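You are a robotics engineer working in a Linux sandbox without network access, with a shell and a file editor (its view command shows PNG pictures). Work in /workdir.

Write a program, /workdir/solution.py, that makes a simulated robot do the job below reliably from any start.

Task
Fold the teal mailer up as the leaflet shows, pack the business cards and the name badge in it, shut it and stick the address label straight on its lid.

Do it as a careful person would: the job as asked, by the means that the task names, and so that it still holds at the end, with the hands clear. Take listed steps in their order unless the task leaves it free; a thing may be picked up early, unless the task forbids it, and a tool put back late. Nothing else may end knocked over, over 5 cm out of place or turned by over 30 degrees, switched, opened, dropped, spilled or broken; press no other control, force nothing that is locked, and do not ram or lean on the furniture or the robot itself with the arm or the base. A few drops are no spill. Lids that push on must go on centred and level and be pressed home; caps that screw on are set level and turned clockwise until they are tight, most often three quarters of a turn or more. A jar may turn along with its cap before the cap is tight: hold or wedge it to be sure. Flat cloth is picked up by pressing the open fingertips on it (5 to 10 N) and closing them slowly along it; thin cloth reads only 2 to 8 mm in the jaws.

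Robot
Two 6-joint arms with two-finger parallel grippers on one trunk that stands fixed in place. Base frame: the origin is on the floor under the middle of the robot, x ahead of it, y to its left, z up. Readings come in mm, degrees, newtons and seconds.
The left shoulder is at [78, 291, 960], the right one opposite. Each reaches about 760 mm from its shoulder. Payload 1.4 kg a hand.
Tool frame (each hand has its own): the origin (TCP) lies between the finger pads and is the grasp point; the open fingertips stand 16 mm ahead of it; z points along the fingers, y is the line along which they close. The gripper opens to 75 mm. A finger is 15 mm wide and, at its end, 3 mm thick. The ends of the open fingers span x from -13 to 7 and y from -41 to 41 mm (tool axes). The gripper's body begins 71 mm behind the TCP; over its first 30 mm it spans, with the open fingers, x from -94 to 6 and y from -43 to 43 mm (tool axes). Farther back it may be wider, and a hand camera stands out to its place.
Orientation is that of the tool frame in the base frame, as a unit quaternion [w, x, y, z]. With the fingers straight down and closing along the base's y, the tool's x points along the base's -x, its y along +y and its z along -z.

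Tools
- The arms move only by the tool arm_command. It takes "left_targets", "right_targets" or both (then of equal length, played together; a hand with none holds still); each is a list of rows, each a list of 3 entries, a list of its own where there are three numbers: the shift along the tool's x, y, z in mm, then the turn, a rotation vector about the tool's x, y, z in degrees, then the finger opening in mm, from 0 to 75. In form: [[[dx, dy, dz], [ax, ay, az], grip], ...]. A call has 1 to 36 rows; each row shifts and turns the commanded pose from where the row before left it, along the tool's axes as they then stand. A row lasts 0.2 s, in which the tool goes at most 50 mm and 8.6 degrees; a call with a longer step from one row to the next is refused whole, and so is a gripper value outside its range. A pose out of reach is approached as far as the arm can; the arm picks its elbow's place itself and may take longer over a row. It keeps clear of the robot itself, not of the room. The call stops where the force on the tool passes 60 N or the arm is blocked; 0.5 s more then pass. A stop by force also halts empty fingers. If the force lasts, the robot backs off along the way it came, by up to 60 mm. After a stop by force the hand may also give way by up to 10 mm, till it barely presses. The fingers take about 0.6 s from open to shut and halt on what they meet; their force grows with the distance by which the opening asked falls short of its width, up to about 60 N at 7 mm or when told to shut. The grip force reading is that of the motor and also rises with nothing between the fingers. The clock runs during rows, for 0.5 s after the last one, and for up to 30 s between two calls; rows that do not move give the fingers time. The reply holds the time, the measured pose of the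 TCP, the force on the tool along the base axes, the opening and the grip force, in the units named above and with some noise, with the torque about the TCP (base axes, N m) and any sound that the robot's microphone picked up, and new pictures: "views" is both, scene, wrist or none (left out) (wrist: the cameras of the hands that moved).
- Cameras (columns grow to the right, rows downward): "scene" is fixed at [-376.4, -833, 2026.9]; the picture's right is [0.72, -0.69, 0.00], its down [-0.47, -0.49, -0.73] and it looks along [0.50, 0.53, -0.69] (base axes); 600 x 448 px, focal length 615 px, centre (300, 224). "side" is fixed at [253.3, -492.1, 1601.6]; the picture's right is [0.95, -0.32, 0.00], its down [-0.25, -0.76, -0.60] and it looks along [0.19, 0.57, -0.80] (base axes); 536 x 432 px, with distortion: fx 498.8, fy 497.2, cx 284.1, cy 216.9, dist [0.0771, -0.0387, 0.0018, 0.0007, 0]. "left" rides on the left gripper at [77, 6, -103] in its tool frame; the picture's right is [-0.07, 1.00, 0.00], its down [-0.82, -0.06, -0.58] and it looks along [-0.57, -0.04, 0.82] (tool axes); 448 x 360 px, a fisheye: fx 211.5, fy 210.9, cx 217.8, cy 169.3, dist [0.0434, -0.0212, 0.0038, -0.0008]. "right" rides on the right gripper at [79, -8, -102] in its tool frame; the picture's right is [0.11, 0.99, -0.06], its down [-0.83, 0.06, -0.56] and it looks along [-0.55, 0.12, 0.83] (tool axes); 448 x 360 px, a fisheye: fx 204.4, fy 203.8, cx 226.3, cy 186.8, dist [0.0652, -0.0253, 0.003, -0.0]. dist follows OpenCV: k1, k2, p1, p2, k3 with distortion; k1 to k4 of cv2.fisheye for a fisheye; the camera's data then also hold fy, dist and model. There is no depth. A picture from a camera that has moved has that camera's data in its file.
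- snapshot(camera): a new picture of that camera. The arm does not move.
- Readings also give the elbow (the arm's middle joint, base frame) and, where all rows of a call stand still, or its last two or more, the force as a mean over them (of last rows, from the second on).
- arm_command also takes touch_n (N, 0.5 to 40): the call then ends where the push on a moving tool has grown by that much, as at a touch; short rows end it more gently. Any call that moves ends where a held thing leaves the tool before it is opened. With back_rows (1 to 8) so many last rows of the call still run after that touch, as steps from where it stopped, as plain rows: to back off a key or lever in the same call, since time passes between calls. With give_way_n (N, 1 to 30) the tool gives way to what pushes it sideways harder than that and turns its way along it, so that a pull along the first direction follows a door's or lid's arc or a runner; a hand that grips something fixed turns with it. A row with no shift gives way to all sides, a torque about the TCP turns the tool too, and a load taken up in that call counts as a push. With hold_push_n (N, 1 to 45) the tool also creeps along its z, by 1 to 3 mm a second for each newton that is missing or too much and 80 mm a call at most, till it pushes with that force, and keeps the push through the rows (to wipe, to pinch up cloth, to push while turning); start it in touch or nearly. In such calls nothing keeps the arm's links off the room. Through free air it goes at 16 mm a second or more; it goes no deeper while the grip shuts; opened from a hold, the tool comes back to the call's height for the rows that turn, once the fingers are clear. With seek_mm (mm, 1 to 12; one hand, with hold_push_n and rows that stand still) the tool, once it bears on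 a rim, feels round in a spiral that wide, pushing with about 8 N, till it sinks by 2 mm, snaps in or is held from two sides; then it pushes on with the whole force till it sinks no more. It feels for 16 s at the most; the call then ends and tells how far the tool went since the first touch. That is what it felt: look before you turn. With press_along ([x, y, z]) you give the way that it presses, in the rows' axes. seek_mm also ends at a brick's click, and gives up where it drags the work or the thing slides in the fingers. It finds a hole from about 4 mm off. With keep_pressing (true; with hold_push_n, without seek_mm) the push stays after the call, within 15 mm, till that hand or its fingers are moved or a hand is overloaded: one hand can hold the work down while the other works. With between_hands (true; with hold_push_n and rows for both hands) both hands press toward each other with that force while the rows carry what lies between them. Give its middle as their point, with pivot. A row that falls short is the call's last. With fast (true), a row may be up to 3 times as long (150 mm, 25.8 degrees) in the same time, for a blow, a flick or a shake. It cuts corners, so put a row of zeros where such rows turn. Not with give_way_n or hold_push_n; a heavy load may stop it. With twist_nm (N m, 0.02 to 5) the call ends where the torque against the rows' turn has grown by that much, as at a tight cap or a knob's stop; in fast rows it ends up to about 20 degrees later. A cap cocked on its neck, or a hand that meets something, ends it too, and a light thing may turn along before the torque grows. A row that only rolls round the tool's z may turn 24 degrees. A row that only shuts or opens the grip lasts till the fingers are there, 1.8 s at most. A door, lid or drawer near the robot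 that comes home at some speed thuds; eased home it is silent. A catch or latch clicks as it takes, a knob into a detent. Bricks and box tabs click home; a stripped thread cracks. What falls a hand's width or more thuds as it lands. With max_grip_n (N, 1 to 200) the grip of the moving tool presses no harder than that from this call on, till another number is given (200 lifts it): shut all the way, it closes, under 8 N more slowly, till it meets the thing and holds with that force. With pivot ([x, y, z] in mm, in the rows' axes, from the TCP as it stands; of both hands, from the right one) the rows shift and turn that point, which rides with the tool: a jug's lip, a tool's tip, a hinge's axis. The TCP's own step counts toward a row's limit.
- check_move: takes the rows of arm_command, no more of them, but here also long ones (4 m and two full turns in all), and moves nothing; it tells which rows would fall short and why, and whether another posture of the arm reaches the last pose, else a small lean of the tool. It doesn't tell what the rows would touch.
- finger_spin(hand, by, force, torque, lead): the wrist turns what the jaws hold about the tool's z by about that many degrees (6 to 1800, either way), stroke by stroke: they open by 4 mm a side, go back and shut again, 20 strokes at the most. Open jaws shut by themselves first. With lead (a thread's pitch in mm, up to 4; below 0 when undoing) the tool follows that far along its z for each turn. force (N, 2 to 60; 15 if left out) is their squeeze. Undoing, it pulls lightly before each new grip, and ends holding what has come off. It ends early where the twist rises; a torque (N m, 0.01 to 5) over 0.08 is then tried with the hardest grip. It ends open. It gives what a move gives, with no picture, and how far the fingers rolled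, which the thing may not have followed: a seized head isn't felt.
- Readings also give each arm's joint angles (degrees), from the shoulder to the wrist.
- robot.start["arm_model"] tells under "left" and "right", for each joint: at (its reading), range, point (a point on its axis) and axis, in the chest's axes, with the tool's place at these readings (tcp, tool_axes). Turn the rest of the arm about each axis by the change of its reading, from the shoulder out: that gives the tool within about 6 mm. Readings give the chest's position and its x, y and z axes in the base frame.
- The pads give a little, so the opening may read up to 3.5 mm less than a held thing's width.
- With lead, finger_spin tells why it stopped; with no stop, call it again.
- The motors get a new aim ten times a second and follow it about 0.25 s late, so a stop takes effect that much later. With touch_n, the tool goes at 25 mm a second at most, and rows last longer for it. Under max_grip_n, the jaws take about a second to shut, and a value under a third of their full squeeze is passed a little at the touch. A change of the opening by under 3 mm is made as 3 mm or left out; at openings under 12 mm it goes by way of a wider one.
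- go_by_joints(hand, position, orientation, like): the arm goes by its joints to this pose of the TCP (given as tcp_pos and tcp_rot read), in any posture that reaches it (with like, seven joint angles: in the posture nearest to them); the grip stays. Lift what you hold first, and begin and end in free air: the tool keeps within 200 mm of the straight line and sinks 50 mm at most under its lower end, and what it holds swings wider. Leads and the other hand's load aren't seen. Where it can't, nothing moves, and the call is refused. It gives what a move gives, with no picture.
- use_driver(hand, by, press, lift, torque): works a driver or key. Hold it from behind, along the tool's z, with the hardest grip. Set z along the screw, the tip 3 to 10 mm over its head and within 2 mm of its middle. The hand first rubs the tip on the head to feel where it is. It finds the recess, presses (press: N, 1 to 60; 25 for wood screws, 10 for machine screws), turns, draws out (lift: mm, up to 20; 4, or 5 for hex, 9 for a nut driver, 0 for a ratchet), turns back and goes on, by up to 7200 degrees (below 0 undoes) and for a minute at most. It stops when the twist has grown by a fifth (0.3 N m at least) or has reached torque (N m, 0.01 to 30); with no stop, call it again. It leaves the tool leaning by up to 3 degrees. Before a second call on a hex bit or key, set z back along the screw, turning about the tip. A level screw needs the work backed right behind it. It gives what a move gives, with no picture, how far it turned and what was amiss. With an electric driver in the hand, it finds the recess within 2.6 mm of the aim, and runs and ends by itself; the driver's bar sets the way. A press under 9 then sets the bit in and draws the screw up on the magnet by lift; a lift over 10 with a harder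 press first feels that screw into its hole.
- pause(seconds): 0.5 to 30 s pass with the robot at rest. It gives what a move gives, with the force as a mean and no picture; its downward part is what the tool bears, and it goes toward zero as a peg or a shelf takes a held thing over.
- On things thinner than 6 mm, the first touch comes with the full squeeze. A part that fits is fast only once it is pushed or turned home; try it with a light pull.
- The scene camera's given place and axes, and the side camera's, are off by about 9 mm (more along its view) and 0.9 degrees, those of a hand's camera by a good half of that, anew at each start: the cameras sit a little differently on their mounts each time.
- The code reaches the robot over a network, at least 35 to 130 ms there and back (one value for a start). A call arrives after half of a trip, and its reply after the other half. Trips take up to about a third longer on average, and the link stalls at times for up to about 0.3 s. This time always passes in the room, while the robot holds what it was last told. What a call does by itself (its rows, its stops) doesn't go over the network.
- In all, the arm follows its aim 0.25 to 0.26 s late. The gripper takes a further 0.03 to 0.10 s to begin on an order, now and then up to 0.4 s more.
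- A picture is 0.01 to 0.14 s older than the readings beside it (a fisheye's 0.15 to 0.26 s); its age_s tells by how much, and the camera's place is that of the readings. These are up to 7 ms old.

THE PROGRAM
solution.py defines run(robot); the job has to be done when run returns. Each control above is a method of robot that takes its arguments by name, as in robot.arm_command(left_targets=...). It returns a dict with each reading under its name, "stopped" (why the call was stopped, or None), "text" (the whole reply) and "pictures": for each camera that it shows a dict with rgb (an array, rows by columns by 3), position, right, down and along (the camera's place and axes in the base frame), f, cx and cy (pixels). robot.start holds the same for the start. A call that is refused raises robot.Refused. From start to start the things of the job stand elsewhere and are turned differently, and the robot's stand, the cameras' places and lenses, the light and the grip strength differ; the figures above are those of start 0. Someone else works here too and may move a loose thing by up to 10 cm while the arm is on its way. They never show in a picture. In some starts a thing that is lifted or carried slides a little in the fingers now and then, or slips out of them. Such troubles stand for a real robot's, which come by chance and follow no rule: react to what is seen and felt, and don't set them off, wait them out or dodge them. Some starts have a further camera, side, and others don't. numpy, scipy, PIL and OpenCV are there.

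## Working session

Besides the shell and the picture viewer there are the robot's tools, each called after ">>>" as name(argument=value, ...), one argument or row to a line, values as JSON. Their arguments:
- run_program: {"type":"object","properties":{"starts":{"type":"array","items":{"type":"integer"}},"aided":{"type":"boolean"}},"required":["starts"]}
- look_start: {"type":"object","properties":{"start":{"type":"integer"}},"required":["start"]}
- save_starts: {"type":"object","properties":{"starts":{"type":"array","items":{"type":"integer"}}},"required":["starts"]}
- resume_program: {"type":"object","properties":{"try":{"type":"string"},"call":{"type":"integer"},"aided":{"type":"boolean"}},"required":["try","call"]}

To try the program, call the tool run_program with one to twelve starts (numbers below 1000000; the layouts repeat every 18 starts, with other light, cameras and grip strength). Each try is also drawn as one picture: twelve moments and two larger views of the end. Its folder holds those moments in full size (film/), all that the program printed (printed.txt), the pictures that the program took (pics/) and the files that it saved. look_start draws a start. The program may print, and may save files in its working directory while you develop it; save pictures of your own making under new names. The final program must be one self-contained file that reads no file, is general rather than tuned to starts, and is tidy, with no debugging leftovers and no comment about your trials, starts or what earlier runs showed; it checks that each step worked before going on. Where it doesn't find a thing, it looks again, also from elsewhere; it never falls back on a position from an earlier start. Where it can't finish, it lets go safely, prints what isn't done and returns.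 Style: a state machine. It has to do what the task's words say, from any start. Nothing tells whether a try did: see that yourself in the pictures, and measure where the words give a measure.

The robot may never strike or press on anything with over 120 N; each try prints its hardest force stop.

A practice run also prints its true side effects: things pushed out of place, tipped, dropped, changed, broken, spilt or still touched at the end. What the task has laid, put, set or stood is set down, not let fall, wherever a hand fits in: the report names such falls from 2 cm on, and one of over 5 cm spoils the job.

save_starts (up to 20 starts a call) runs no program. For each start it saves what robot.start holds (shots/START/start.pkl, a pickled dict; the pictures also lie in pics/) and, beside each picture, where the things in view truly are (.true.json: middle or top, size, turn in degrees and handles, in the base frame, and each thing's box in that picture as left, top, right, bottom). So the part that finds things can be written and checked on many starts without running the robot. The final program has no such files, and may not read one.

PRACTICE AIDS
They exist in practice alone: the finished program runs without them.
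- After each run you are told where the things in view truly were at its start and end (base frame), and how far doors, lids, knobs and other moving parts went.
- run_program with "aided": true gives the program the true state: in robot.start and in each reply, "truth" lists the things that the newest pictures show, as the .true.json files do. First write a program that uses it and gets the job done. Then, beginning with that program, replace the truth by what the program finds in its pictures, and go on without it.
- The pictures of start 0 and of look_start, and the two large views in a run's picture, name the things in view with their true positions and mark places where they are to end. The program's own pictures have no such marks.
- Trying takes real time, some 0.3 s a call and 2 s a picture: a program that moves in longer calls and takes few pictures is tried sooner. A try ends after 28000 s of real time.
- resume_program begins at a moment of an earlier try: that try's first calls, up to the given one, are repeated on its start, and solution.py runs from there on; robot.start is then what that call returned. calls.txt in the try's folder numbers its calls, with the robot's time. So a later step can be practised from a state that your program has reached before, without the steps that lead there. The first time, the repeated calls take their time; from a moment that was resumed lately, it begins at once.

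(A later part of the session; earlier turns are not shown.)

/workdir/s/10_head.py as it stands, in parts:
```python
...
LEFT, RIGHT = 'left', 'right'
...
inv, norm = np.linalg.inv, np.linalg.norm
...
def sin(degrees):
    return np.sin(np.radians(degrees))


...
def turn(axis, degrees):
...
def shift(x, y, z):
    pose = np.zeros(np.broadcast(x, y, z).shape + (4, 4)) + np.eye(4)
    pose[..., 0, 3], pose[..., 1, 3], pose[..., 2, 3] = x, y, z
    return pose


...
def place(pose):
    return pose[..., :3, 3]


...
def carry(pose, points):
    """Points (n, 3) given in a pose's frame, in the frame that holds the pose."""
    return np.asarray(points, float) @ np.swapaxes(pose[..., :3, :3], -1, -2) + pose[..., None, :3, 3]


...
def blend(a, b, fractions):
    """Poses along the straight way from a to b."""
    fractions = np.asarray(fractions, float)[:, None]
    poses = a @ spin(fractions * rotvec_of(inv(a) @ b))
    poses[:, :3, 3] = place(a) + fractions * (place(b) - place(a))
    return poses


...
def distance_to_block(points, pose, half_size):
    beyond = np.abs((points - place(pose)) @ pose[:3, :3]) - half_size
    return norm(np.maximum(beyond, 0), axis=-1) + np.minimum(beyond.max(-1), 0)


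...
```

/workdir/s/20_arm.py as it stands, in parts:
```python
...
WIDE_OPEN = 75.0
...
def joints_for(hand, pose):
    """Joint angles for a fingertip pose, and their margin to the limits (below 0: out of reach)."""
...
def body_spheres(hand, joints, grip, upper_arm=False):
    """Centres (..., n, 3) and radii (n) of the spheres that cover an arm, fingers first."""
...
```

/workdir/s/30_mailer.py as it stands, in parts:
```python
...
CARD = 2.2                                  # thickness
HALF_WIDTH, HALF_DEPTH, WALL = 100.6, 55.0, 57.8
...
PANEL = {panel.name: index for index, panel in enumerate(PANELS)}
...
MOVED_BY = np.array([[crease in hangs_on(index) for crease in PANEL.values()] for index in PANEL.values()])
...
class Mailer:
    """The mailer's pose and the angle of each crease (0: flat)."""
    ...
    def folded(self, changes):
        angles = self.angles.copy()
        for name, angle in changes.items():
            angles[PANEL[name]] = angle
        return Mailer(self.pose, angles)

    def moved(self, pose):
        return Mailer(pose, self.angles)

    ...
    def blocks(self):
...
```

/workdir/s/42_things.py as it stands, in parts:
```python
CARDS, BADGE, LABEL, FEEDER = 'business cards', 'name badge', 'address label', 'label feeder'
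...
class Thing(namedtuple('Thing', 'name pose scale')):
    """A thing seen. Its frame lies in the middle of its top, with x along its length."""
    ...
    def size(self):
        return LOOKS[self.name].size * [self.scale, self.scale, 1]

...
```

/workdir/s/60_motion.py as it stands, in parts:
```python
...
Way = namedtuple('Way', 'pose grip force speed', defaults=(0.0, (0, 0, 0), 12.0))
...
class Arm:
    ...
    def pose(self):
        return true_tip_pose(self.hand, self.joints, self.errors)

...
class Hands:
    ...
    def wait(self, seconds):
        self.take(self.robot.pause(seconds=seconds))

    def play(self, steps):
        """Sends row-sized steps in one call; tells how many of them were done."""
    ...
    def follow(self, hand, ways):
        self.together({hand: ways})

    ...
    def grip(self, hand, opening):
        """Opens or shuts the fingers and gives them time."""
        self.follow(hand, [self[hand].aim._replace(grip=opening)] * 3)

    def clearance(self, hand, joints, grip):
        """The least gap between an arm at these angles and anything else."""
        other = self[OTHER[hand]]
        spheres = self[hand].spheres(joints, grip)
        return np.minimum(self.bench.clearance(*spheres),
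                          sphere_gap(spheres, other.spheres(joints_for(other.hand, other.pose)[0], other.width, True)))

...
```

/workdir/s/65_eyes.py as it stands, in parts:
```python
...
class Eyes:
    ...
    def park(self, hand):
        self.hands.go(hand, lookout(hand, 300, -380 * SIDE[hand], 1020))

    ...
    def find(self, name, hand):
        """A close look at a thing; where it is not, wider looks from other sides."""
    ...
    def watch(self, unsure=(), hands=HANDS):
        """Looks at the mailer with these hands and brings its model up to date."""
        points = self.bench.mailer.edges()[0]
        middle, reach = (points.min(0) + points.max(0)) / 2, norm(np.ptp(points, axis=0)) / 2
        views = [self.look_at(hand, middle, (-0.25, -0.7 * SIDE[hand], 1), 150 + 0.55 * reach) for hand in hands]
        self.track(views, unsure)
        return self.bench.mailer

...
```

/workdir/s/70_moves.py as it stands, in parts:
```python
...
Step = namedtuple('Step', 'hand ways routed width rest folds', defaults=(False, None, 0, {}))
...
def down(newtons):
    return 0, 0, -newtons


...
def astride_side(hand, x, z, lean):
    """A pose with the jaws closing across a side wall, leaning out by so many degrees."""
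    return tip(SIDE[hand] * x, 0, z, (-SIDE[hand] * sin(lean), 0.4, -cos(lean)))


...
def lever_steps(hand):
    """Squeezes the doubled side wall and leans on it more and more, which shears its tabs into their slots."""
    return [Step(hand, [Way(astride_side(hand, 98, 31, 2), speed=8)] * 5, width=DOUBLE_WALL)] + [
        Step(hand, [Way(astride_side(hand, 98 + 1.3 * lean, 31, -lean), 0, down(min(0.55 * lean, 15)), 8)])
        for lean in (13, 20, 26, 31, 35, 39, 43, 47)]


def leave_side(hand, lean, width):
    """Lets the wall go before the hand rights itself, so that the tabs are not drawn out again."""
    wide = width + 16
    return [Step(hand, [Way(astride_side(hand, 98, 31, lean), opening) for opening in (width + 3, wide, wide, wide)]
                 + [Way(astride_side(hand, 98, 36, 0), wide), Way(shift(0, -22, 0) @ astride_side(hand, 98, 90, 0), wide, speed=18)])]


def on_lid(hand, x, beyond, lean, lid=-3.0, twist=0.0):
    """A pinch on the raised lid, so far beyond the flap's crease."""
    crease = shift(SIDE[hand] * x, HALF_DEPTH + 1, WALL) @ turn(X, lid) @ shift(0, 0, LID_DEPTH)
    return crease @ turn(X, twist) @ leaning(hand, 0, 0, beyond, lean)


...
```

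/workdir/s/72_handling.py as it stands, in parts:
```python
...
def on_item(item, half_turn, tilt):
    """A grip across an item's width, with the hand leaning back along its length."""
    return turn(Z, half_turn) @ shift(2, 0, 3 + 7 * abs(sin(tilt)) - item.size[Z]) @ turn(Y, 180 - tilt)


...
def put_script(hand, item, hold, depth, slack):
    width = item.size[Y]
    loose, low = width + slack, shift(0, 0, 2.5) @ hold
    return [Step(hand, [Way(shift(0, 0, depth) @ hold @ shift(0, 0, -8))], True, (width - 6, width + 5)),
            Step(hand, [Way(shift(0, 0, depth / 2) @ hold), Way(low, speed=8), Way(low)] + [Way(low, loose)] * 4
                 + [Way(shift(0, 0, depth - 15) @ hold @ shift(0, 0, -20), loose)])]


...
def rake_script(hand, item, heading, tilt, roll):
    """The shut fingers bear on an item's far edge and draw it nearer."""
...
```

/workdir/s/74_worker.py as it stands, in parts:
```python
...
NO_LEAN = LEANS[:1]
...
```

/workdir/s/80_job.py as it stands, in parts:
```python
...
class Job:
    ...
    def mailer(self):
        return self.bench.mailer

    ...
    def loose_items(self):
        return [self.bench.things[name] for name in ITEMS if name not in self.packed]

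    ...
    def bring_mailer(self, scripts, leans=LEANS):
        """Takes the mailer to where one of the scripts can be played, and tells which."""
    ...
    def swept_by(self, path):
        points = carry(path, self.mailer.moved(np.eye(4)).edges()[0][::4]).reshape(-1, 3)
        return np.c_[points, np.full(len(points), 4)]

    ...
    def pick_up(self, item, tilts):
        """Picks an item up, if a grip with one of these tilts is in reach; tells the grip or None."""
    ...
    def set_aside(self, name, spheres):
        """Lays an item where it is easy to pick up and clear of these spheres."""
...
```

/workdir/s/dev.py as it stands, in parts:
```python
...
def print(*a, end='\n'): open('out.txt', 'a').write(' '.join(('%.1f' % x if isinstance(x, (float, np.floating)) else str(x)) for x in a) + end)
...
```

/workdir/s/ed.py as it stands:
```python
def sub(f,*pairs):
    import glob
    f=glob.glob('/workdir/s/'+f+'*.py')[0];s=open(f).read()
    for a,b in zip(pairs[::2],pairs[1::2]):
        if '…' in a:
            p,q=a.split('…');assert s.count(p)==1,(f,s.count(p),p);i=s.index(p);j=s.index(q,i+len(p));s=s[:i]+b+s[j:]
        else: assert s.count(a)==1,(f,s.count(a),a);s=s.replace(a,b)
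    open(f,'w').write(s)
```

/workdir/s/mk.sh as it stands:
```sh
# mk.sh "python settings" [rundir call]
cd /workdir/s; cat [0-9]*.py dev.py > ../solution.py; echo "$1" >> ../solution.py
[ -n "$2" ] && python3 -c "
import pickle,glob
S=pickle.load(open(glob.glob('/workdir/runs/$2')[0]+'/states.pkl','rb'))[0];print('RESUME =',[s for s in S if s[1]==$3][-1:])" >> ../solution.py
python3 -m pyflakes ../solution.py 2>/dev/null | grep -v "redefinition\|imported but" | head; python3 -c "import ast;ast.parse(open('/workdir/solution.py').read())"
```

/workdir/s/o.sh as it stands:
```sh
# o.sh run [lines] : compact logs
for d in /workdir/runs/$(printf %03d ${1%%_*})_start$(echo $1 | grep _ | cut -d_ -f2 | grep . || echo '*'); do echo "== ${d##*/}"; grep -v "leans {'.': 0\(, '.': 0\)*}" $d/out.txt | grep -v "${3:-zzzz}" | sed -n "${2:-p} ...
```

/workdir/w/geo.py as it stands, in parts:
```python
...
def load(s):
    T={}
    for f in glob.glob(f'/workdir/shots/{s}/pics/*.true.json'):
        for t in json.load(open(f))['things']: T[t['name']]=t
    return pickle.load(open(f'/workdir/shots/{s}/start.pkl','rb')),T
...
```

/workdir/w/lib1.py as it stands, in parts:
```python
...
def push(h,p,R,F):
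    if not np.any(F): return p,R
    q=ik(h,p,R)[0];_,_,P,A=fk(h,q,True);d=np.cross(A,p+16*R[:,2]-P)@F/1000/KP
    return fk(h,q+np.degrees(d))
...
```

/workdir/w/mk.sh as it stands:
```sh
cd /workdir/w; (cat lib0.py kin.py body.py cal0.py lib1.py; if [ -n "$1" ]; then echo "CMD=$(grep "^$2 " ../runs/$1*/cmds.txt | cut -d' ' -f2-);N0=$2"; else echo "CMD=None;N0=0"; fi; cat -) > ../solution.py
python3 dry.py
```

```bash
cd /workdir/s; python3 - <<'E'
from ed import sub
sub('70',"def leave_side(hand…def on_lid(",'''def leave_side(hand, opening):
    return [Step(hand, [Way(astride_side(hand, 98, 34, 0), opening), Way(shift(0, -22, 0) @ astride_side(hand, 98, 90, 0), opening, speed=18)])]


''')
sub('80',"        for step in lever_steps(hand):…        return self.hands.clicks > clicks",'''        for step in lever_steps(hand):
            home = self.hands.clicks >= clicks + 2
            self.worker.play([step], self.mailer.pose, leans)
            if home:
                break
        self.hands.wait(6)
        slid = place(arm.pose - self.mailer.pose @ astride_side(hand, 98, 31, 0))
        self.bench.mailer = self.mailer.moved(shift(*slid[:2], 0) @ self.mailer.pose)
        self.hands.let_go(hand, 18)
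        self.worker.play(leave_side(hand, arm.width), self.mailer.pose, leans)
''')
sub('60',"    def grip(self, hand, opening):…    def clearance(",'''    def let_go(self, hand, slack):
        """Halves a hand's push and squeeze without moving it, opens the jaws, and ends the push."""
        arm = self[hand]
        here, opening = arm.pose, min(arm.width + slack, WIDE_OPEN)
        eased = Way(blend(arm.aim.pose, here, [0.55])[0], max(arm.width - 3.2, arm.aim.grip), 0.5 * np.array(arm.aim.force))
        self.follow(hand, [eased] * 2 + [eased._replace(grip=opening)] * 3 + [Way(here, opening)])

''')
E
grep -n "\.grip(" *.py; sh mk.sh "USE_TRUTH=True;VERBOSE=1;STOP='pack';LIMIT=4;PATIENCE=5;CAMS=('scene','own')" 056_start4 390
```

```text
(no output)
```

>>> resume_program(
  try="056_start4",
  call=390,
  aided=true,
)

```text
start 4: the program ran to its end; ended at 899 s after 115 calls; force stops 0; side effects: post badge broken; picture: runs/061_start4/film.png
truly, at the start (base frame, mm): teal mailer middle [520.0, 123.0, 744.0], turned 138.0 degrees; business cards middle [620.0, -277.0, 753.0], turned 52.0 degrees; teal mailer inside top [518.0, 120.0, 745.0], turned 138.0 degrees; name badge middle [436.0, -241.0, 751.0], turned -79.0 degrees; address label middle [640.0, 306.0, 818.0], turned -50.0 degrees; teal mailer right back ear middle [374.0, 143.0, 744.0], turned to 0.0 degrees (shut 90.0, open 0.0); teal mailer right lid wing middle [323.0, 73.0, 744.0], turned to 0.0 degrees (shut 90.0, open 0.0); teal mailer right inner wall middle [377.0, 251.0, 744.0], turned to 0.0 degrees (shut 90.0, open 0.0); teal mailer right wall top middle [400.0, 230.0, 744.0], turned to 0.0 degrees (shut 90.0, open 0.0); teal mailer right outer wall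 middle [423.0, 210.0, 744.0], turned to 0.0 degrees (shut 90.0, open 0.0); teal mailer lid middle [409.0, -1.0, 744.0], turned to -0.0 degrees (shut 90.0, open 0.0); teal mailer back wall middle [464.0, 60.0, 744.0], turned to -0.0 degrees (shut 90.0, open 0.0); teal mailer tuck flap middle [356.0, -61.0, 744.0], turned to -0.0 degrees (shut 90.0, open 0.0); teal mailer right front ear middle [483.0, 266.0, 744.0], turned to -0.0 degrees (shut 90.0, open 0.0); name slat middle [517.0, -468.0, 760.0], turned -83.0 degrees; teal mailer front wall middle [576.0, 186.0, 744.0], turned to 0.0 degrees (shut 90.0, open 0.0)
truly, at the end (base frame, mm): teal mailer middle [456.0, 4.0, 744.0], turned -86.0 degrees; business cards middle [587.0, -298.0, 753.0], turned 0.0 degrees; teal mailer inside top [460.0, 4.0, 745.0], turned -86.0 degrees; name badge middle [470.0, -300.0, 751.0], turned 0.0 degrees; address label middle [640.0, 306.0, 818.0], turned -50.0 degrees; teal mailer tuck flap middle [497.0, 6.0, 935.0], turned to 0.1 degrees (shut 90.0, open 0.0); teal mailer right lid wing middle [512.0, -107.0, 857.0], turned to 4.3 degrees (shut 90.0, open 0.0); teal mailer lid middle [506.0, 7.0, 856.0], turned to 7.0 degrees (shut 90.0, open 0.0); teal mailer left lid wing middle [498.0, 121.0, 857.0], turned to 1.0 degrees (shut 90.0, open 0.0); teal mailer right wall top middle [463.0, -95.0, 802.0], turned to 88.9 degrees (shut 90.0, open 0.0); teal mailer left wall top middle [450.0, 102.0, 802.0], turned to 96.7 degrees (shut 90.0, open 0.0); teal mailer right inner wall middle [463.0, -92.0, 774.0], turned to 90.4 degrees (shut 90.0, open 0.0); teal mailer right outer wall middle [463.0, -97.0, 773.0], turned to 89.5 degrees (shut 90.0, open 0.0); teal mailer right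 back ear middle [494.0, -93.0, 772.0], turned to 89.5 degrees (shut 90.0, open 0.0); teal mailer right front ear middle [432.0, -97.0, 772.0], turned to 89.5 degrees (shut 90.0, open 0.0); teal mailer left inner wall middle [450.0, 100.0, 773.0], turned to 83.5 degrees (shut 90.0, open 0.0)
truly, parts that move: teal mailer right back ear turns from 90 (shut) to 0 (open) degrees: 0 at the start, 0 to 91.3 on the way, 89.5 at the end; teal mailer right lid wing turns from 90 (shut) to 0 (open) degrees: 0 at the start, 0 to 4.3 on the way, 4.3 at the end; teal mailer right inner wall turns from 90 (shut) to 0 (open) degrees: 0 at the start, 0 to 124.6 on the way, 90.4 at the end; teal mailer right wall top turns from 90 (shut) to 0 (open) degrees: 0 at the start, -0.2 to 89.4 on the way, 88.9 at the end; teal mailer right outer wall turns from 90 (shut) to 0 (open) degrees: 0 at the start, 0 to 90.5 on the way, 89.5 at the end; teal mailer lid turns from 90 (shut) to 0 (open) degrees: -0 at the start, -0 to 7 on the way, 7 at the end; teal mailer back wall turns from 90 (shut) to 0 (open) degrees: -0 at the start, -0 to 89.3 on the way, 89.3 at the end; teal mailer tuck flap turns from 90 (shut) to 0 (open) degrees: -0 at the start, -0 to 0.5 on the way, 0.1 at the end
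```

```bash
cd /workdir/s; sh o.sh 61 | grep -A4 "click\|^#\|fold_s"
```

```text
#390 t774 fold_sides
 site 0 [437.7 1 745.9] -85.0 0.0 [0]
 .394 l e1,1,1 w1.6 M0,1/0/0 
 .397 r e0,-1,0 w0.0 M0,1/1/0 
 .400 l e-1,-1,-1 w1.6 M-5,-3/1/16 fr=80 lo=6
--
 !#441 heard: click, click
 .443 r e-62,8,-2 w18.2 M-9,5/2/0 ba=83 LID=3 rfe=90 rbe=90
 .448 r e0,-2,-2 w36.1 M-3,11/-1/0 rfe=90 rbe=90
 T 457,6,746/-86 fr=87 ba=87 LID=7 lfe=101 lbe=90 rfe=90 rbe=90 rw=4 ro=90 rt=89 ri=90
#452 t835 fold_sides
 site 0 [456.8 6.2 745.9] -85.8 3.6 [3.6]
 leans {'r': 0, 'l': -12}
 .459 r e1,-3,-3 w1.4 M0,-3/0/0 
 .462 l e0,-1,1 w0.0 M-1,-3/0/0 
--
 !#491 heard: click, click
 .493 l e46,8,1 w9.4 M15,3/-1/0 lfe=90
 .496 l e52,8,1 w11.0 M15,3/-1/0 lfe=90 lt=97 li=84
 .501 l e-1,-2,-2 w29.4 M-4,-7/-1/0 lfe=90 lt=97 li=84
 T 459,-1,746/-86 fr=89 ba=90 LID=7 lfe=101 lbe=90 lo=90 lt=97 li=84 rfe=90 rbe=90 rw=4 ro=90 rt=89 ri=90
#505 t899 fold_sides
#505 t899 pack
#505 t899 real 182 cpu 3
```

```bash
cd /workdir/s; cat > a.py <<'E'
from chk import *
import chk as C
B={'front':89,'back':90,'lid':7}|E|W(LEFT)|W(RIGHT);m=Mailer(np.eye(4)).folded(B);it=Thing(CARDS,np.eye(4),1.05)
bl=m.blocks()
for tilt,roll,y0 in((20,0,0),(20,8,5),(20,12,7),(35,0,0),(35,8,5),(35,12,7),(-20,0,0),(-20,8,5),(0,0,0),(0,8,5)):
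 for yaw0 in(180,0):
  o=[]
  for x,y,yaw in((410,0,-90),(410,100,-90),(410,0,-114),(380,100,-114),(460,100,-114),(460,0,-90),(410,100,-135)):
    F=shift(x,y,750)@turn(Z,yaw);S=shift(26,y0,19+30*sin(roll))@turn(X,roll)@turn(Z,yaw0)@on_item(it,0,tilt)
    j,mg=joints_for(RIGHT,F@S);c,r=body_spheres(RIGHT,j,64);c=carry(inv(F),c);D=np.array([distance_to_block(c,*b)-r for b in bl])
    o.append('%d%s'%(D[MOVED_BY[:,PANEL['lid']]].min(),'' if mg>5 else '!'))
  print(tilt,roll,yaw0,*o,'front %d back %d'%(D[1].min(),D[2].min()))
E
python3 a.py
```

```text
20 0 180 -41 -36 -34 -22 -29 -42 -10 front -1 back -2
20 0 0 -39! -38! -31! -19! -8! -41! -11! front -1 back -4
20 8 180 -31 -25 -11 -6 -7 -34 -6 front -4 back 5
20 8 0 -34! -27! -10! -6! 7! -37! -8! front -3 back 3
20 12 180 -20 -14 -5 -5 -5 -23 -5 front -5 back 5
20 12 0 -24! -17! -5! -5! 6! -27! -7! front -4 back 2
35 0 180 -40 -36 -31 -20 -26 -41 -11 front -3 back -4
35 0 0 -41! -4! -22! -2! 13! -36! -13! front 0 back -10
35 8 180 -34 -25 -11 -6 -6 -37 -6 front -5 back 3
35 8 0 -30! 5! -6! 4! 25! -30! -13! front 1 back -4
35 12 180 -23 -14 -5 -5 -5 -25 -5 front -6 back 4
35 12 0 -19! 10! -5! 4! 24! -22! -13! front 2 back -4
-20 0 180 -42! 8! -15! 0! 20! -22! -15! front 0 back -11
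-20 0 0 -24! -30! -38! -24! -31! -25! -6! front -4 back -5
-20 8 180 -28 14! -2! 8! 29! -20! -14! front 2 back -14
-20 8 0 -24! -32! -21! -7! -15! -21! -6! front -5 back -5
0 0 180 -38 -38! -31 -20 -9! -40 -8! front -2 back -5
0 0 0 -42! -37! -37! -24! -31! -42! -7! front -3 back -4
0 8 180 -33 -27 -12 -6 5! -36 -8! front -3 back -2
0 8 0 -40! -33! -17! -6! -11! -42! -6! front -4 back 0
```

```bash
cd /workdir/s; python3 - <<'E'
from ed import sub
sub('72',"def put_script(…def rake_script(",'''def put_script(hand, item, hold, depth, seat=np.eye(4)):
    """Brings an item in along its length, so much above its seat, and sets it down."""
    def at(x, z, back=0.0):
        return seat @ shift(x, 0, z) @ hold @ shift(0, 0, -back)

    width = item.size[Y]
    loose = min(width + 14, WIDE_OPEN)
    return [Step(hand, [Way(at(-24, depth + 8))], True, (width - 6, width + 5)),
            Step(hand, [Way(at(-3, depth), speed=8), Way(at(-3, depth / 2), speed=8), Way(at(0, 2.5), speed=8), Way(at(0, 2.5))]),
            Step(hand, [Way(at(0, 2.5), loose)] * 4 + [Way(at(0, depth - 15, 25), loose)])]


def seat_in_mailer(item):
    """Where an item's top belongs: against the back wall, clear of where the wings and the flap come down."""
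    return shift({CARDS: 34, BADGE: -38}[item.name], HALF_DEPTH - item.size[X] / 2, item.size[Z] + CARD / 2) @ turn(Z, 90)


''')
sub('80',"put_script(RIGHT, item, hold, 45, 16)","put_script(RIGHT, item, hold, 35)","seats[costs.argmin()], 45, 16)","seats[costs.argmin()], 35)",
"def put_down(self, hold, seat, depth, slack):","def put_down(self, hold, seat, depth):","hold, depth, slack), seat)","hold, depth), seat)",
"        for name, tilts in ((CARDS…    def fold_wings",'''        for item in self.loose_items():
            seat = seat_in_mailer(item)
            self.bring_mailer([put_script(RIGHT, item, on_item(item, 0, PACKING_TILTS[0]), OVER_WALL, seat)], NO_LEAN)
            self.eyes.park(LEFT)
            hold = self.pick_up(self.eyes.find(item.name, RIGHT), PACKING_TILTS)
            if hold is None:
                self.set_aside(item.name, self.swept_by(self.mailer.pose[None]))
                return 'pack'
            self.eyes.watch(hands=[LEFT])
            self.eyes.park(LEFT)
            self.put_down(hold, self.mailer.pose @ seat, OVER_WALL)
            self.packed.add(item.name)
            self.eyes.watch()
            return 'pack'
        return 'fold_wings'

''',"PATIENCE = 12","PACKING_TILTS, OVER_WALL = (36, 32, 40), 68\nPATIENCE = 12")
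E
sh mk.sh "USE_TRUTH=True;VERBOSE=1;LIMIT=14;PATIENCE=4;CAMS=('scene',)" 061_start4 505
```

```text
(no output)
```

>>> resume_program(
  try="061_start4",
  call=505,
  aided=true,
)

```text
start 4: the program ran to its end; ended at 1057 s after 82 calls; force stops 0; side effects: post badge broken; picture: runs/062_start4/film.png
truly, at the start (base frame, mm): teal mailer middle [520.0, 123.0, 744.0], turned 138.0 degrees; business cards middle [620.0, -277.0, 753.0], turned 52.0 degrees; teal mailer inside top [518.0, 120.0, 745.0], turned 138.0 degrees; name badge middle [436.0, -241.0, 751.0], turned -79.0 degrees; address label middle [640.0, 306.0, 818.0], turned -50.0 degrees; teal mailer right back ear middle [374.0, 143.0, 744.0], turned to 0.0 degrees (shut 90.0, open 0.0); teal mailer right lid wing middle [323.0, 73.0, 744.0], turned to 0.0 degrees (shut 90.0, open 0.0); teal mailer right inner wall middle [377.0, 251.0, 744.0], turned to 0.0 degrees (shut 90.0, open 0.0); teal mailer right wall top middle [400.0, 230.0, 744.0], turned to 0.0 degrees (shut 90.0, open 0.0); teal mailer right outer wall middle [423.0, 210.0, 744.0], turned to 0.0 degrees (shut 90.0, open 0.0); teal mailer lid middle [409.0, -1.0, 744.0], turned to -0.0 degrees (shut 90.0, open 0.0); teal mailer back wall middle [464.0, 60.0, 744.0], turned to -0.0 degrees (shut 90.0, open 0.0); teal mailer tuck flap middle [356.0, -61.0, 744.0], turned to -0.0 degrees (shut 90.0, open 0.0); teal mailer right front ear middle [483.0, 266.0, 744.0], turned to -0.0 degrees (shut 90.0, open 0.0); name slat middle [517.0, -468.0, 760.0], turned -83.0 degrees; teal mailer front wall middle [576.0, 186.0, 744.0], turned to 0.0 degrees (shut 90.0, open 0.0)
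truly, at the end (base frame, mm): teal mailer middle [450.0, 38.0, 744.0], turned -85.0 degrees; business cards middle [456.0, 3.0, 755.0], turned 5.0 degrees; teal mailer inside top [454.0, 38.0, 745.0], turned -85.0 degrees; name badge middle [462.0, 78.0, 753.0], turned 5.0 degrees; address label middle [640.0, 306.0, 818.0], turned -50.0 degrees; teal mailer tuck flap middle [498.0, 42.0, 936.0], turned to 0.1 degrees (shut 90.0, open 0.0); teal mailer left lid wing middle [494.0, 156.0, 857.0], turned to 1.0 degrees (shut 90.0, open 0.0); teal mailer lid middle [504.0, 42.0, 856.0], turned to 6.4 degrees (shut 90.0, open 0.0); teal mailer right lid wing middle [511.0, -72.0, 857.0], turned to 4.3 degrees (shut 90.0, open 0.0); teal mailer left back ear middle [474.0, 139.0, 773.0], turned to 89.2 degrees (shut 90.0, open 0.0); teal mailer right wall top middle [457.0, -60.0, 802.0], turned to 88.9 degrees (shut 90.0, open 0.0); teal mailer left front ear middle [410.0, 137.0, 772.0], turned to 82.0 degrees (shut 90.0, open 0.0); teal mailer front wall middle [395.0, 34.0, 773.0], turned to 89.7 degrees (shut 90.0, open 0.0); teal mailer left outer wall middle [439.0, 168.0, 744.0], turned to 0.4 degrees (shut 90.0, open 0.0); teal mailer left wall top middle [437.0, 199.0, 745.0], turned to 0.6 degrees (shut 90.0, open 0.0); teal mailer right inner wall middle [457.0, -58.0, 774.0], turned to 90.4 degrees (shut 90.0, open 0.0)
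truly, parts that move: teal mailer right back ear turns from 90 (shut) to 0 (open) degrees: 0 at the start, 0 to 91.3 on the way, 89.5 at the end; teal mailer right lid wing turns from 90 (shut) to 0 (open) degrees: 0 at the start, 0 to 4.3 on the way, 4.3 at the end; teal mailer right inner wall turns from 90 (shut) to 0 (open) degrees: 0 at the start, 0 to 124.6 on the way, 90.4 at the end; teal mailer right wall top turns from 90 (shut) to 0 (open) degrees: 0 at the start, -0.2 to 89.4 on the way, 88.9 at the end; teal mailer right outer wall turns from 90 (shut) to 0 (open) degrees: 0 at the start, 0 to 90.5 on the way, 89.5 at the end; teal mailer lid turns from 90 (shut) to 0 (open) degrees: -0 at the start, -0 to 7.3 on the way, 6.4 at the end; teal mailer back wall turns from 90 (shut) to 0 (open) degrees: -0 at the start, -0 to 87.3 on the way, 87.3 at the end; teal mailer tuck flap turns from 90 (shut) to 0 (open) degrees: -0 at the start, -0 to 0.5 on the way, 0.1 at the end
```

```bash
cd /workdir/s; sh o.sh 62
```

```text
== 062_start4
#505 t899 pack
 site 0 [459.3 -1.4 745.9] -86.4 1.9 [1.9]
 easiest 1 0.0 0
 .510 r e1,-1,1 w74.5 M-35,-4/1/0 
 .513 r e2,0,-1 w65.5 M-35,-4/1/0 
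 .515 r e2,1,0 w55.7 M-35,-4/1/0 
 !#516 stopped: stopped in row 1 (right hand): the held thing left the tool; the commanded pose is now the measured o stopped in row 1 (right hand): the held thing left
 T 453,33,746/-85 fr=89 ba=88 LID=7 lfe=101 lbe=90 lo=90 lt=97 li=84 rfe=90 rbe=90 rw=4 ro=90 rt=89 ri=90
 .521 r e0,0,0 w0.0 M0,0/0/0 lfe=82
pack: the right hand does not hold what it should
#521 t931 pack
 T 453,33,746/-86 fr=90 ba=87 LID=7 lfe=82 lbe=89 lo=90 lt=97 li=84 rfe=90 rbe=90 rw=4 ro=90 rt=89 ri=90
 site 0 [452.9 33.2 745.9] -85.8 0.0 [0]
 easiest 1 0.0 0
 .540 r e0,0,0 w74.8 M0,0/0/0 
 .543 r e1,-1,-1 w65.8 M0,0/0/0 
 ~#544 business cards [ 584 -301 794] 1 1
 .545 r e3,-1,-4 w59.8 M0,0/0/0 
 T 453,33,746/-85 fr=90 ba=88 LID=7 lfe=82 lbe=89 lo=90 lt=97 li=84 rfe=90 rbe=90 rw=4 ro=90 rt=89 ri=90
 ~#549 business cards [434 0 831] 5 0
 .551 r e-1,0,-1 w59.8 M0,0/0/0 
 ~#552 business cards [456 4 758] 5 0
 .553 r e-2,-2,-2 w59.8 M0,0/0/0 
 .555 r e0,-1,0 w74.8 M0,0/0/0 
 T 453,33,746/-86 fr=90 ba=87 LID=7 lfe=82 lbe=89 lo=90 lt=97 li=84 rfe=90 rbe=90 rw=4 ro=90 rt=89 ri=90
#559 t1005 pack
 site 0 [452.9 32.8 745.9] -85.8 4.7 [4.7]
 easiest 0 0.0 0
 .568 r e0,-1,1 w58.9 M0,0/0/0 
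 .571 r e-3,0,-1 w40.7 M0,0/0/0 
 ~#572 name badge [ 470 -300 796] 0 0
 .573 r e-3,0,-1 w32.4 M0,0/0/0 
 T 453,33,746/-85 fr=90 ba=88 LID=7 lfe=82 lbe=89 lo=90 lt=97 li=84 rfe=90 rbe=90 rw=4 ro=88 rt=89 ri=90
 ~#577 name badge [442 72 831] 5 0
 .579 r e0,0,0 w32.4 M0,0/0/0 lo=0
 ~#580 name badge [463 78 755] 5 1
 .581 r e-2,0,-1 w32.4 M0,0/0/0 lo=0 lt=1
 .583 r e-1,0,0 w50.4 M0,0/0/0 lo=0
 T 453,33,746/-86 fr=90 ba=87 LID=6 lfe=82 lbe=89 li=84 rfe=90 rbe=90 rw=4 ro=90 rt=89 ri=90
Not finished: stopped at the step "pack".
#587 t1057 real 117 cpu 11
```

```bash
cd /workdir/s; python3 - <<'E'
import pickle,numpy as np
L=pickle.load(open('/workdir/runs/062_start4/log.pkl','rb'))
for n,name,k,r,_ in L:
    if n in(512,513,514,515,516,542,543,544,545,571,572,573):
        t=[t for t in r.get('truth',[]) if 'cards' in t['name']]
        print(n,name,len(k.get('right_targets',[])),k.get('max_grip_n'),r['time_s'],r.get('right_gripper_width'),r.get('right_gripper_force'),r.get('right_tcp_pos'),t and (t[0]['centre'],t[0]['size']))
print([e[3].keys() for e in L if e[0]==514])
E
grep -i "slip\|disturb" -r /workdir/runs/062_start4/*.txt | head -3; ls /workdir/runs/062_start4
```

```text
512 arm_command 8 12 914.5 65.5 0.0 [579.9, -299.4, 760.6] ([587.0, -298.0, 753.0], [97.0, 60.0, 19.0])
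calls.txt
film
film.png
log.pkl
out.txt
pics
printed.txt
solution.py
states.pklTraceback (most recent call last):
  File "<stdin>", line 6, in <module>
KeyError: 'time_s'
```

```bash
cd /workdir/s; python3 - <<'E'
import pickle,numpy as np
L=pickle.load(open('/workdir/runs/062_start4/log.pkl','rb'))
for n,name,k,r,_ in L:
    if n in(512,514,516,542,544,570,572):
        t=[t for t in r.get('truth',[]) if 'cards' in t['name']]
        print(n,len(k.get('right_targets',[])),k.get('max_grip_n'),r['time_s'],r.get('right_gripper_width'),r.get('right_gripper_force'),r.get('right_tcp_pos'),t and (t[0]['centre'],t[0]['size']))
E
sed -n '8,12p;38,41p' /workdir/runs/062_start4/calls.txt | cut -c1-200
```

```text
512 8 12 914.5 65.5 0.0 [579.9, -299.4, 760.6] ([587.0, -298.0, 753.0], [97.0, 60.0, 19.0])
514 10 12 917.7 55.7 0.1 [580.6, -300.6, 807.1] ([586.0, -300.0, 753.0], [97.0, 60.0, 19.0])
516 0 200 918.5 43.0 0.1 [582.0, -298.4, 808.6] ([586.0, -300.0, 753.0], [97.0, 60.0, 19.0])
542 8 12 973.1 65.8 0.1 [579.9, -300.7, 760.3] ([586.0, -300.0, 753.0], [97.0, 60.0, 19.0])
544 10 12 976.1 59.8 15.7 [577.8, -300.9, 802.8] ([584.0, -301.0, 794.0], [97.0, 60.0, 19.0])
570 8 12 1024.3 40.7 0.0 [460.0, -299.2, 760.4] ([456.0, 3.0, 755.0], [97.0, 60.0, 19.0])
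572 10 12 1027.6 32.4 13.3 [460.8, -299.7, 805.9] ([456.0, 3.0, 755.0], [97.0, 60.0, 19.0])
8 12.6 s snapshot
9 14.8 s arm_command
10 14.9 s snapshot
11 17.4 s arm_command
12 17.5 s snapshot
38 57.7 s snapshot
39 61.0 s arm_command
40 61.0 s snapshot
41 63.7 s arm_command
```

```bash
cd /workdir/s; python3 - <<'E'
from ed import sub
sub('60',"        self.width = reply[self.hand + '_gripper_width']\n","        self.width, self.grip_force = reply[self.hand + '_gripper_width'], reply[self.hand + '_gripper_force']\n")
sub('dev',"ex = [f'{a}: {r[a]}'[:110] for a in r if (a not in s.start or a == 'stopped') and","ex = [f'{a}: {r[a]}'.split('; the comm')[0].replace('stopped: stopped in', 'stop')[:110] for a in r if (a not in s.start or a == 'stopped') and not a.startswith(('stopped ', 'stops ')) and")
E
sh mk.sh "USE_TRUTH=True;VERBOSE=('fold_wings','fold_flap','shut','stick_label');PATIENCE=7;CAMS=('scene','other')"
```

```text
(no output)
```

>>> run_program(
  starts=[12,5,16],
  aided=true,
)

```text
start 12: the program ran to its end; ended at 1392 s after 653 calls; force stops 0; side effects: none; picture: runs/063_start12/film.png
truly, at the start (base frame, mm): teal mailer middle [423.0, -19.0, 758.0], turned -85.0 degrees; business cards middle [555.0, -256.0, 767.0], turned -146.0 degrees; teal mailer inside top [427.0, -19.0, 759.0], turned -85.0 degrees; name badge middle [410.0, -282.0, 765.0], turned 55.0 degrees; address label middle [616.0, 239.0, 833.0], turned -124.0 degrees; name slat middle [331.0, -508.0, 774.0], turned -96.0 degrees; name slat middle [369.0, -512.0, 774.0], turned -96.0 degrees; teal mailer left front ear middle [331.0, 96.0, 758.0], turned to -0.0 degrees (shut 90.0, open 0.0); name slat middle [407.0, -516.0, 774.0], turned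 -96.0 degrees; teal mailer front wall middle [340.0, -26.0, 758.0], turned to 0.0 degrees (shut 90.0, open 0.0); slat holder middle [426.0, -518.0, 764.0], turned -96.0 degrees; name slat middle [445.0, -520.0, 774.0], turned -96.0 degrees; teal mailer left outer wall middle [412.0, 111.0, 758.0], turned to 0.0 degrees (shut 90.0, open 0.0); teal mailer left wall top middle [409.0, 142.0, 758.0], turned to 0.0 degrees (shut 90.0, open 0.0); teal mailer left inner wall middle [407.0, 172.0, 758.0], turned to 0.0 degrees (shut 90.0, open 0.0); name slat middle [483.0, -525.0, 774.0], turned -96.0 degrees
truly, at the end (base frame, mm): teal mailer middle [456.0, -20.0, 758.0], turned -103.0 degrees; business cards middle [448.0, -57.0, 769.0], turned 167.0 degrees; teal mailer inside top [460.0, -20.0, 759.0], turned -103.0 degrees; name badge middle [458.0, 17.0, 767.0], turned -8.0 degrees; address label middle [616.0, 241.0, 833.0], turned -125.0 degrees; teal mailer tuck flap middle [400.0, -7.0, 864.0], turned to 63.1 degrees (shut 90.0, open 0.0); teal mailer left lid wing middle [472.0, 67.0, 830.0], turned to 102.3 degrees (shut 90.0, open 0.0); teal mailer lid middle [465.0, -22.0, 847.0], turned to 55.1 degrees (shut 90.0, open 0.0); teal mailer left wall top middle [477.0, 77.0, 816.0], turned to 95.9 degrees (shut 90.0, open 0.0); teal mailer right lid wing middle [434.0, -104.0, 830.0], turned to 102.9 degrees (shut 90.0, open 0.0); teal mailer left front ear middle [448.0, 83.0, 785.0], turned to 89.5 degrees (shut 90.0, open 0.0); teal mailer right wall top middle [435.0, -116.0, 816.0], turned to 96.8 degrees (shut 90.0, open 0.0); teal mailer left inner wall middle [477.0, 74.0, 787.0], turned to 83.4 degrees (shut 90.0, open 0.0); teal mailer left outer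 wall middle [478.0, 79.0, 787.0], turned to 89.6 degrees (shut 90.0, open 0.0); teal mailer front wall middle [403.0, -8.0, 787.0], turned to 90.8 degrees (shut 90.0, open 0.0); teal mailer right front ear middle [405.0, -109.0, 785.0], turned to 89.5 degrees (shut 90.0, open 0.0)
truly, parts that move: teal mailer left front ear turns from 90 (shut) to 0 (open) degrees: -0 at the start, -14.9 to 157.2 on the way, 89.5 at the end; teal mailer front wall turns from 90 (shut) to 0 (open) degrees: 0 at the start, 0 to 148 on the way, 90.8 at the end; teal mailer left outer wall turns from 90 (shut) to 0 (open) degrees: 0 at the start, 0 to 90.6 on the way, 89.6 at the end; teal mailer left wall top turns from 90 (shut) to 0 (open) degrees: 0 at the start, -0.1 to 102.8 on the way, 95.9 at the end; teal mailer left inner wall turns from 90 (shut) to 0 (open) degrees: 0 at the start, -0.1 to 97 on the way, 83.4 at the end; teal mailer right front ear turns from 90 (shut) to 0 (open) degrees: -0 at the start, -14.9 to 149.8 on the way, 89.5 at the end; teal mailer right inner wall turns from 90 (shut) to 0 (open) degrees: 0 at the start, 0 to 110.1 on the way, 83.3 at the end; teal mailer right wall top turns from 90 (shut) to 0 (open) degrees: 0 at the start, -0.4 to 97.6 on the way, 96.8 at the end

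start 5: the program ran to its end; ended at 386 s after 218 calls; force stops 0; side effects: none; picture: runs/063_start5/film.png
truly, at the start (base frame, mm): teal mailer middle [428.0, 38.0, 754.0], turned -95.0 degrees; business cards middle [471.0, -292.0, 762.0], turned 172.0 degrees; teal mailer inside top [432.0, 38.0, 755.0], turned -95.0 degrees; name badge middle [328.0, -326.0, 761.0], turned 157.0 degrees; address label middle [622.0, 307.0, 828.0], turned -91.0 degrees; teal mailer right front ear middle [334.0, -76.0, 754.0], turned to -0.0 degrees (shut 90.0, open 0.0); teal mailer right inner wall middle [410.0, -153.0, 754.0], turned to 0.0 degrees (shut 90.0, open 0.0); teal mailer right wall top middle [413.0, -122.0, 754.0], turned to 0.0 degrees (shut 90.0, open 0.0); teal mailer right outer wall middle [416.0, -91.0, 754.0], turned to 0.0 degrees (shut 90.0, open 0.0); teal mailer front wall middle [345.0, 46.0, 754.0], turned to 0.0 degrees (shut 90.0, open 0.0); teal mailer right back ear middle [498.0, -92.0, 754.0], turned to 0.0 degrees (shut 90.0, open 0.0); teal mailer back wall middle [512.0, 30.0, 754.0], turned to -0.0 degrees (shut 90.0, open 0.0); teal mailer right lid wing middle [585.0, -91.0, 754.0], turned to 0.0 degrees (shut 90.0, open 0.0); teal mailer left front ear middle [358.0, 168.0, 754.0], turned to -0.0 degrees (shut 90.0, open 0.0); teal mailer left inner wall middle [446.0, 229.0, 754.0], turned to 0.0 degrees (shut 90.0, open 0.0); teal mailer lid middle [594.0, 22.0, 754.0], turned to -0.0 degrees (shut 90.0, open 0.0)
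truly, at the end (base frame, mm): teal mailer middle [393.0, 30.0, 754.0], turned -100.0 degrees; business cards middle [471.0, -292.0, 762.0], turned 172.0 degrees; teal mailer inside top [397.0, 29.0, 755.0], turned -100.0 degrees; name badge middle [328.0, -326.0, 761.0], turned 157.0 degrees; address label middle [622.0, 307.0, 828.0], turned -91.0 degrees; teal mailer left back ear middle [496.0, 136.0, 754.0], turned to -0.0 degrees (shut 90.0, open 0.0); teal mailer left outer wall middle [416.0, 158.0, 754.0], turned to 0.0 degrees (shut 90.0, open 0.0); teal mailer left wall top middle [421.0, 189.0, 754.0], turned to -0.0 degrees (shut 90.0, open 0.0); teal mailer left lid wing middle [579.0, 113.0, 754.0], turned to 0.2 degrees (shut 90.0, open 0.0); teal mailer right back ear middle [453.0, -105.0, 754.0], turned to 0.0 degrees (shut 90.0, open 0.0); teal mailer left inner wall middle [427.0, 219.0, 754.0], turned to -0.0 degrees (shut 90.0, open 0.0); teal mailer back wall middle [476.0, 15.0, 754.0], turned to -0.0 degrees (shut 90.0, open 0.0); teal mailer right lid wing middle [539.0, -112.0, 754.0], turned to -0.0 degrees (shut 90.0, open 0.0); teal mailer lid middle [557.0, 1.0, 754.0], turned to 0.0 degrees (shut 90.0, open 0.0); teal mailer right outer wall middle [370.0, -98.0, 754.0], turned to 0.0 degrees (shut 90.0, open 0.0); teal mailer right wall top middle [365.0, -129.0, 754.0], turned to -0.0 degrees (shut 90.0, open 0.0)
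truly, parts that move: teal mailer right front ear turns from 90 (shut) to 0 (open) degrees: -0 at the start, -0 to -0 on the way, 0 at the end; teal mailer right inner wall turns from 90 (shut) to 0 (open) degrees: 0 at the start, 0 to 0 on the way, -0 at the end; teal mailer right wall top turns from 90 (shut) to 0 (open) degrees: 0 at the start, 0 to 0 on the way, -0 at the end; teal mailer right outer wall turns from 90 (shut) to 0 (open) degrees: 0 at the start, 0 to 0 on the way, 0 at the end; teal mailer front wall turns from 90 (shut) to 0 (open) degrees: 0 at the start, 0 to 2.6 on the way, 2.6 at the end; teal mailer right back ear turns from 90 (shut) to 0 (open) degrees: 0 at the start, 0 to 0 on the way, 0 at the end; teal mailer back wall turns from 90 (shut) to 0 (open) degrees: -0 at the start, -0 to -0 on the way, -0 at the end; teal mailer right lid wing turns from 90 (shut) to 0 (open) degrees: 0 at the start, 0 to 0 on the way, -0 at the end

start 16: the program ran to its end; ended at 452 s after 245 calls; force stops 0; side effects: none; picture: runs/063_start16/film.png
truly, at the start (base frame, mm): teal mailer middle [382.0, -102.0, 749.0], turned -94.0 degrees; business cards middle [408.0, -388.0, 757.0], turned -72.0 degrees; teal mailer inside top [386.0, -102.0, 750.0], turned -94.0 degrees; name badge middle [514.0, -302.0, 756.0], turned -98.0 degrees; address label middle [452.0, 235.0, 823.0], turned -63.0 degrees; teal mailer left front ear middle [309.0, 27.0, 749.0], turned to -0.0 degrees (shut 90.0, open 0.0); teal mailer right wall top middle [370.0, -262.0, 749.0], turned to 0.0 degrees (shut 90.0, open 0.0); teal mailer right inner wall middle [368.0, -293.0, 749.0], turned to 0.0 degrees (shut 90.0, open 0.0); teal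 mailer right front ear middle [291.0, -218.0, 749.0], turned to -0.0 degrees (shut 90.0, open 0.0); teal mailer right outer wall middle [373.0, -231.0, 749.0], turned to 0.0 degrees (shut 90.0, open 0.0); teal mailer front wall middle [299.0, -95.0, 749.0], turned to 0.0 degrees (shut 90.0, open 0.0); teal mailer left outer wall middle [392.0, 28.0, 749.0], turned to 0.0 degrees (shut 90.0, open 0.0); teal mailer left wall top middle [394.0, 59.0, 749.0], turned to 0.0 degrees (shut 90.0, open 0.0); teal mailer right back ear middle [456.0, -230.0, 749.0], turned to 0.0 degrees (shut 90.0, open 0.0); teal mailer left inner wall middle [397.0, 90.0, 749.0], turned to 0.0 degrees (shut 90.0, open 0.0); teal mailer left back ear middle [474.0, 14.0, 749.0], turned to 0.0 degrees (shut 90.0, open 0.0)
truly, at the end (base frame, mm): teal mailer middle [345.0, 31.0, 749.0], turned -96.0 degrees; business cards middle [538.0, -433.0, 757.0], turned -15.0 degrees; teal mailer inside top [349.0, 30.0, 750.0], turned -96.0 degrees; name badge middle [583.0, -343.0, 756.0], turned 176.0 degrees; address label middle [452.0, 235.0, 823.0], turned -63.0 degrees; teal mailer front wall middle [262.0, 39.0, 749.0], turned to 0.9 degrees (shut 90.0, open 0.0); teal mailer left front ear middle [275.0, 161.0, 750.0], turned to 0.5 degrees (shut 90.0, open 0.0); teal mailer left outer wall middle [358.0, 160.0, 749.0], turned to 0.3 degrees (shut 90.0, open 0.0); teal mailer left wall top middle [361.0, 191.0, 749.0], turned to -0.0 degrees (shut 90.0, open 0.0); teal mailer right front ear middle [251.0, -83.0, 749.0], turned to 0.1 degrees (shut 90.0, open 0.0); teal mailer left inner wall middle [364.0, 222.0, 749.0], turned to -0.0 degrees (shut 90.0, open 0.0); teal mailer back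 wall middle [429.0, 22.0, 749.0], turned to -0.0 degrees (shut 90.0, open 0.0); teal mailer left back ear middle [439.0, 145.0, 749.0], turned to 0.0 degrees (shut 90.0, open 0.0); teal mailer right outer wall middle [332.0, -99.0, 749.0], turned to 0.2 degrees (shut 90.0, open 0.0); teal mailer right wall top middle [329.0, -130.0, 749.0], turned to -0.0 degrees (shut 90.0, open 0.0); teal mailer right back ear middle [415.0, -99.0, 749.0], turned to 0.0 degrees (shut 90.0, open 0.0)
truly, parts that move: teal mailer left front ear turns from 90 (shut) to 0 (open) degrees: -0 at the start, -0 to 0.5 on the way, 0.5 at the end; teal mailer right wall top turns from 90 (shut) to 0 (open) degrees: 0 at the start, 0 to 0 on the way, -0 at the end; teal mailer right inner wall turns from 90 (shut) to 0 (open) degrees: 0 at the start, 0 to 0 on the way, -0 at the end; teal mailer right front ear turns from 90 (shut) to 0 (open) degrees: -0 at the start, -0 to 0.1 on the way, 0.1 at the end; teal mailer right outer wall turns from 90 (shut) to 0 (open) degrees: 0 at the start, 0 to 0.2 on the way, 0.2 at the end; teal mailer front wall turns from 90 (shut) to 0 (open) degrees: 0 at the start, 0 to 0.9 on the way, 0.9 at the end; teal mailer left outer wall turns from 90 (shut) to 0 (open) degrees: 0 at the start, 0 to 0.4 on the way, 0.3 at the end; teal mailer left wall top turns from 90 (shut) to 0 (open) degrees: 0 at the start, 0 to 0 on the way, -0 at the end
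```

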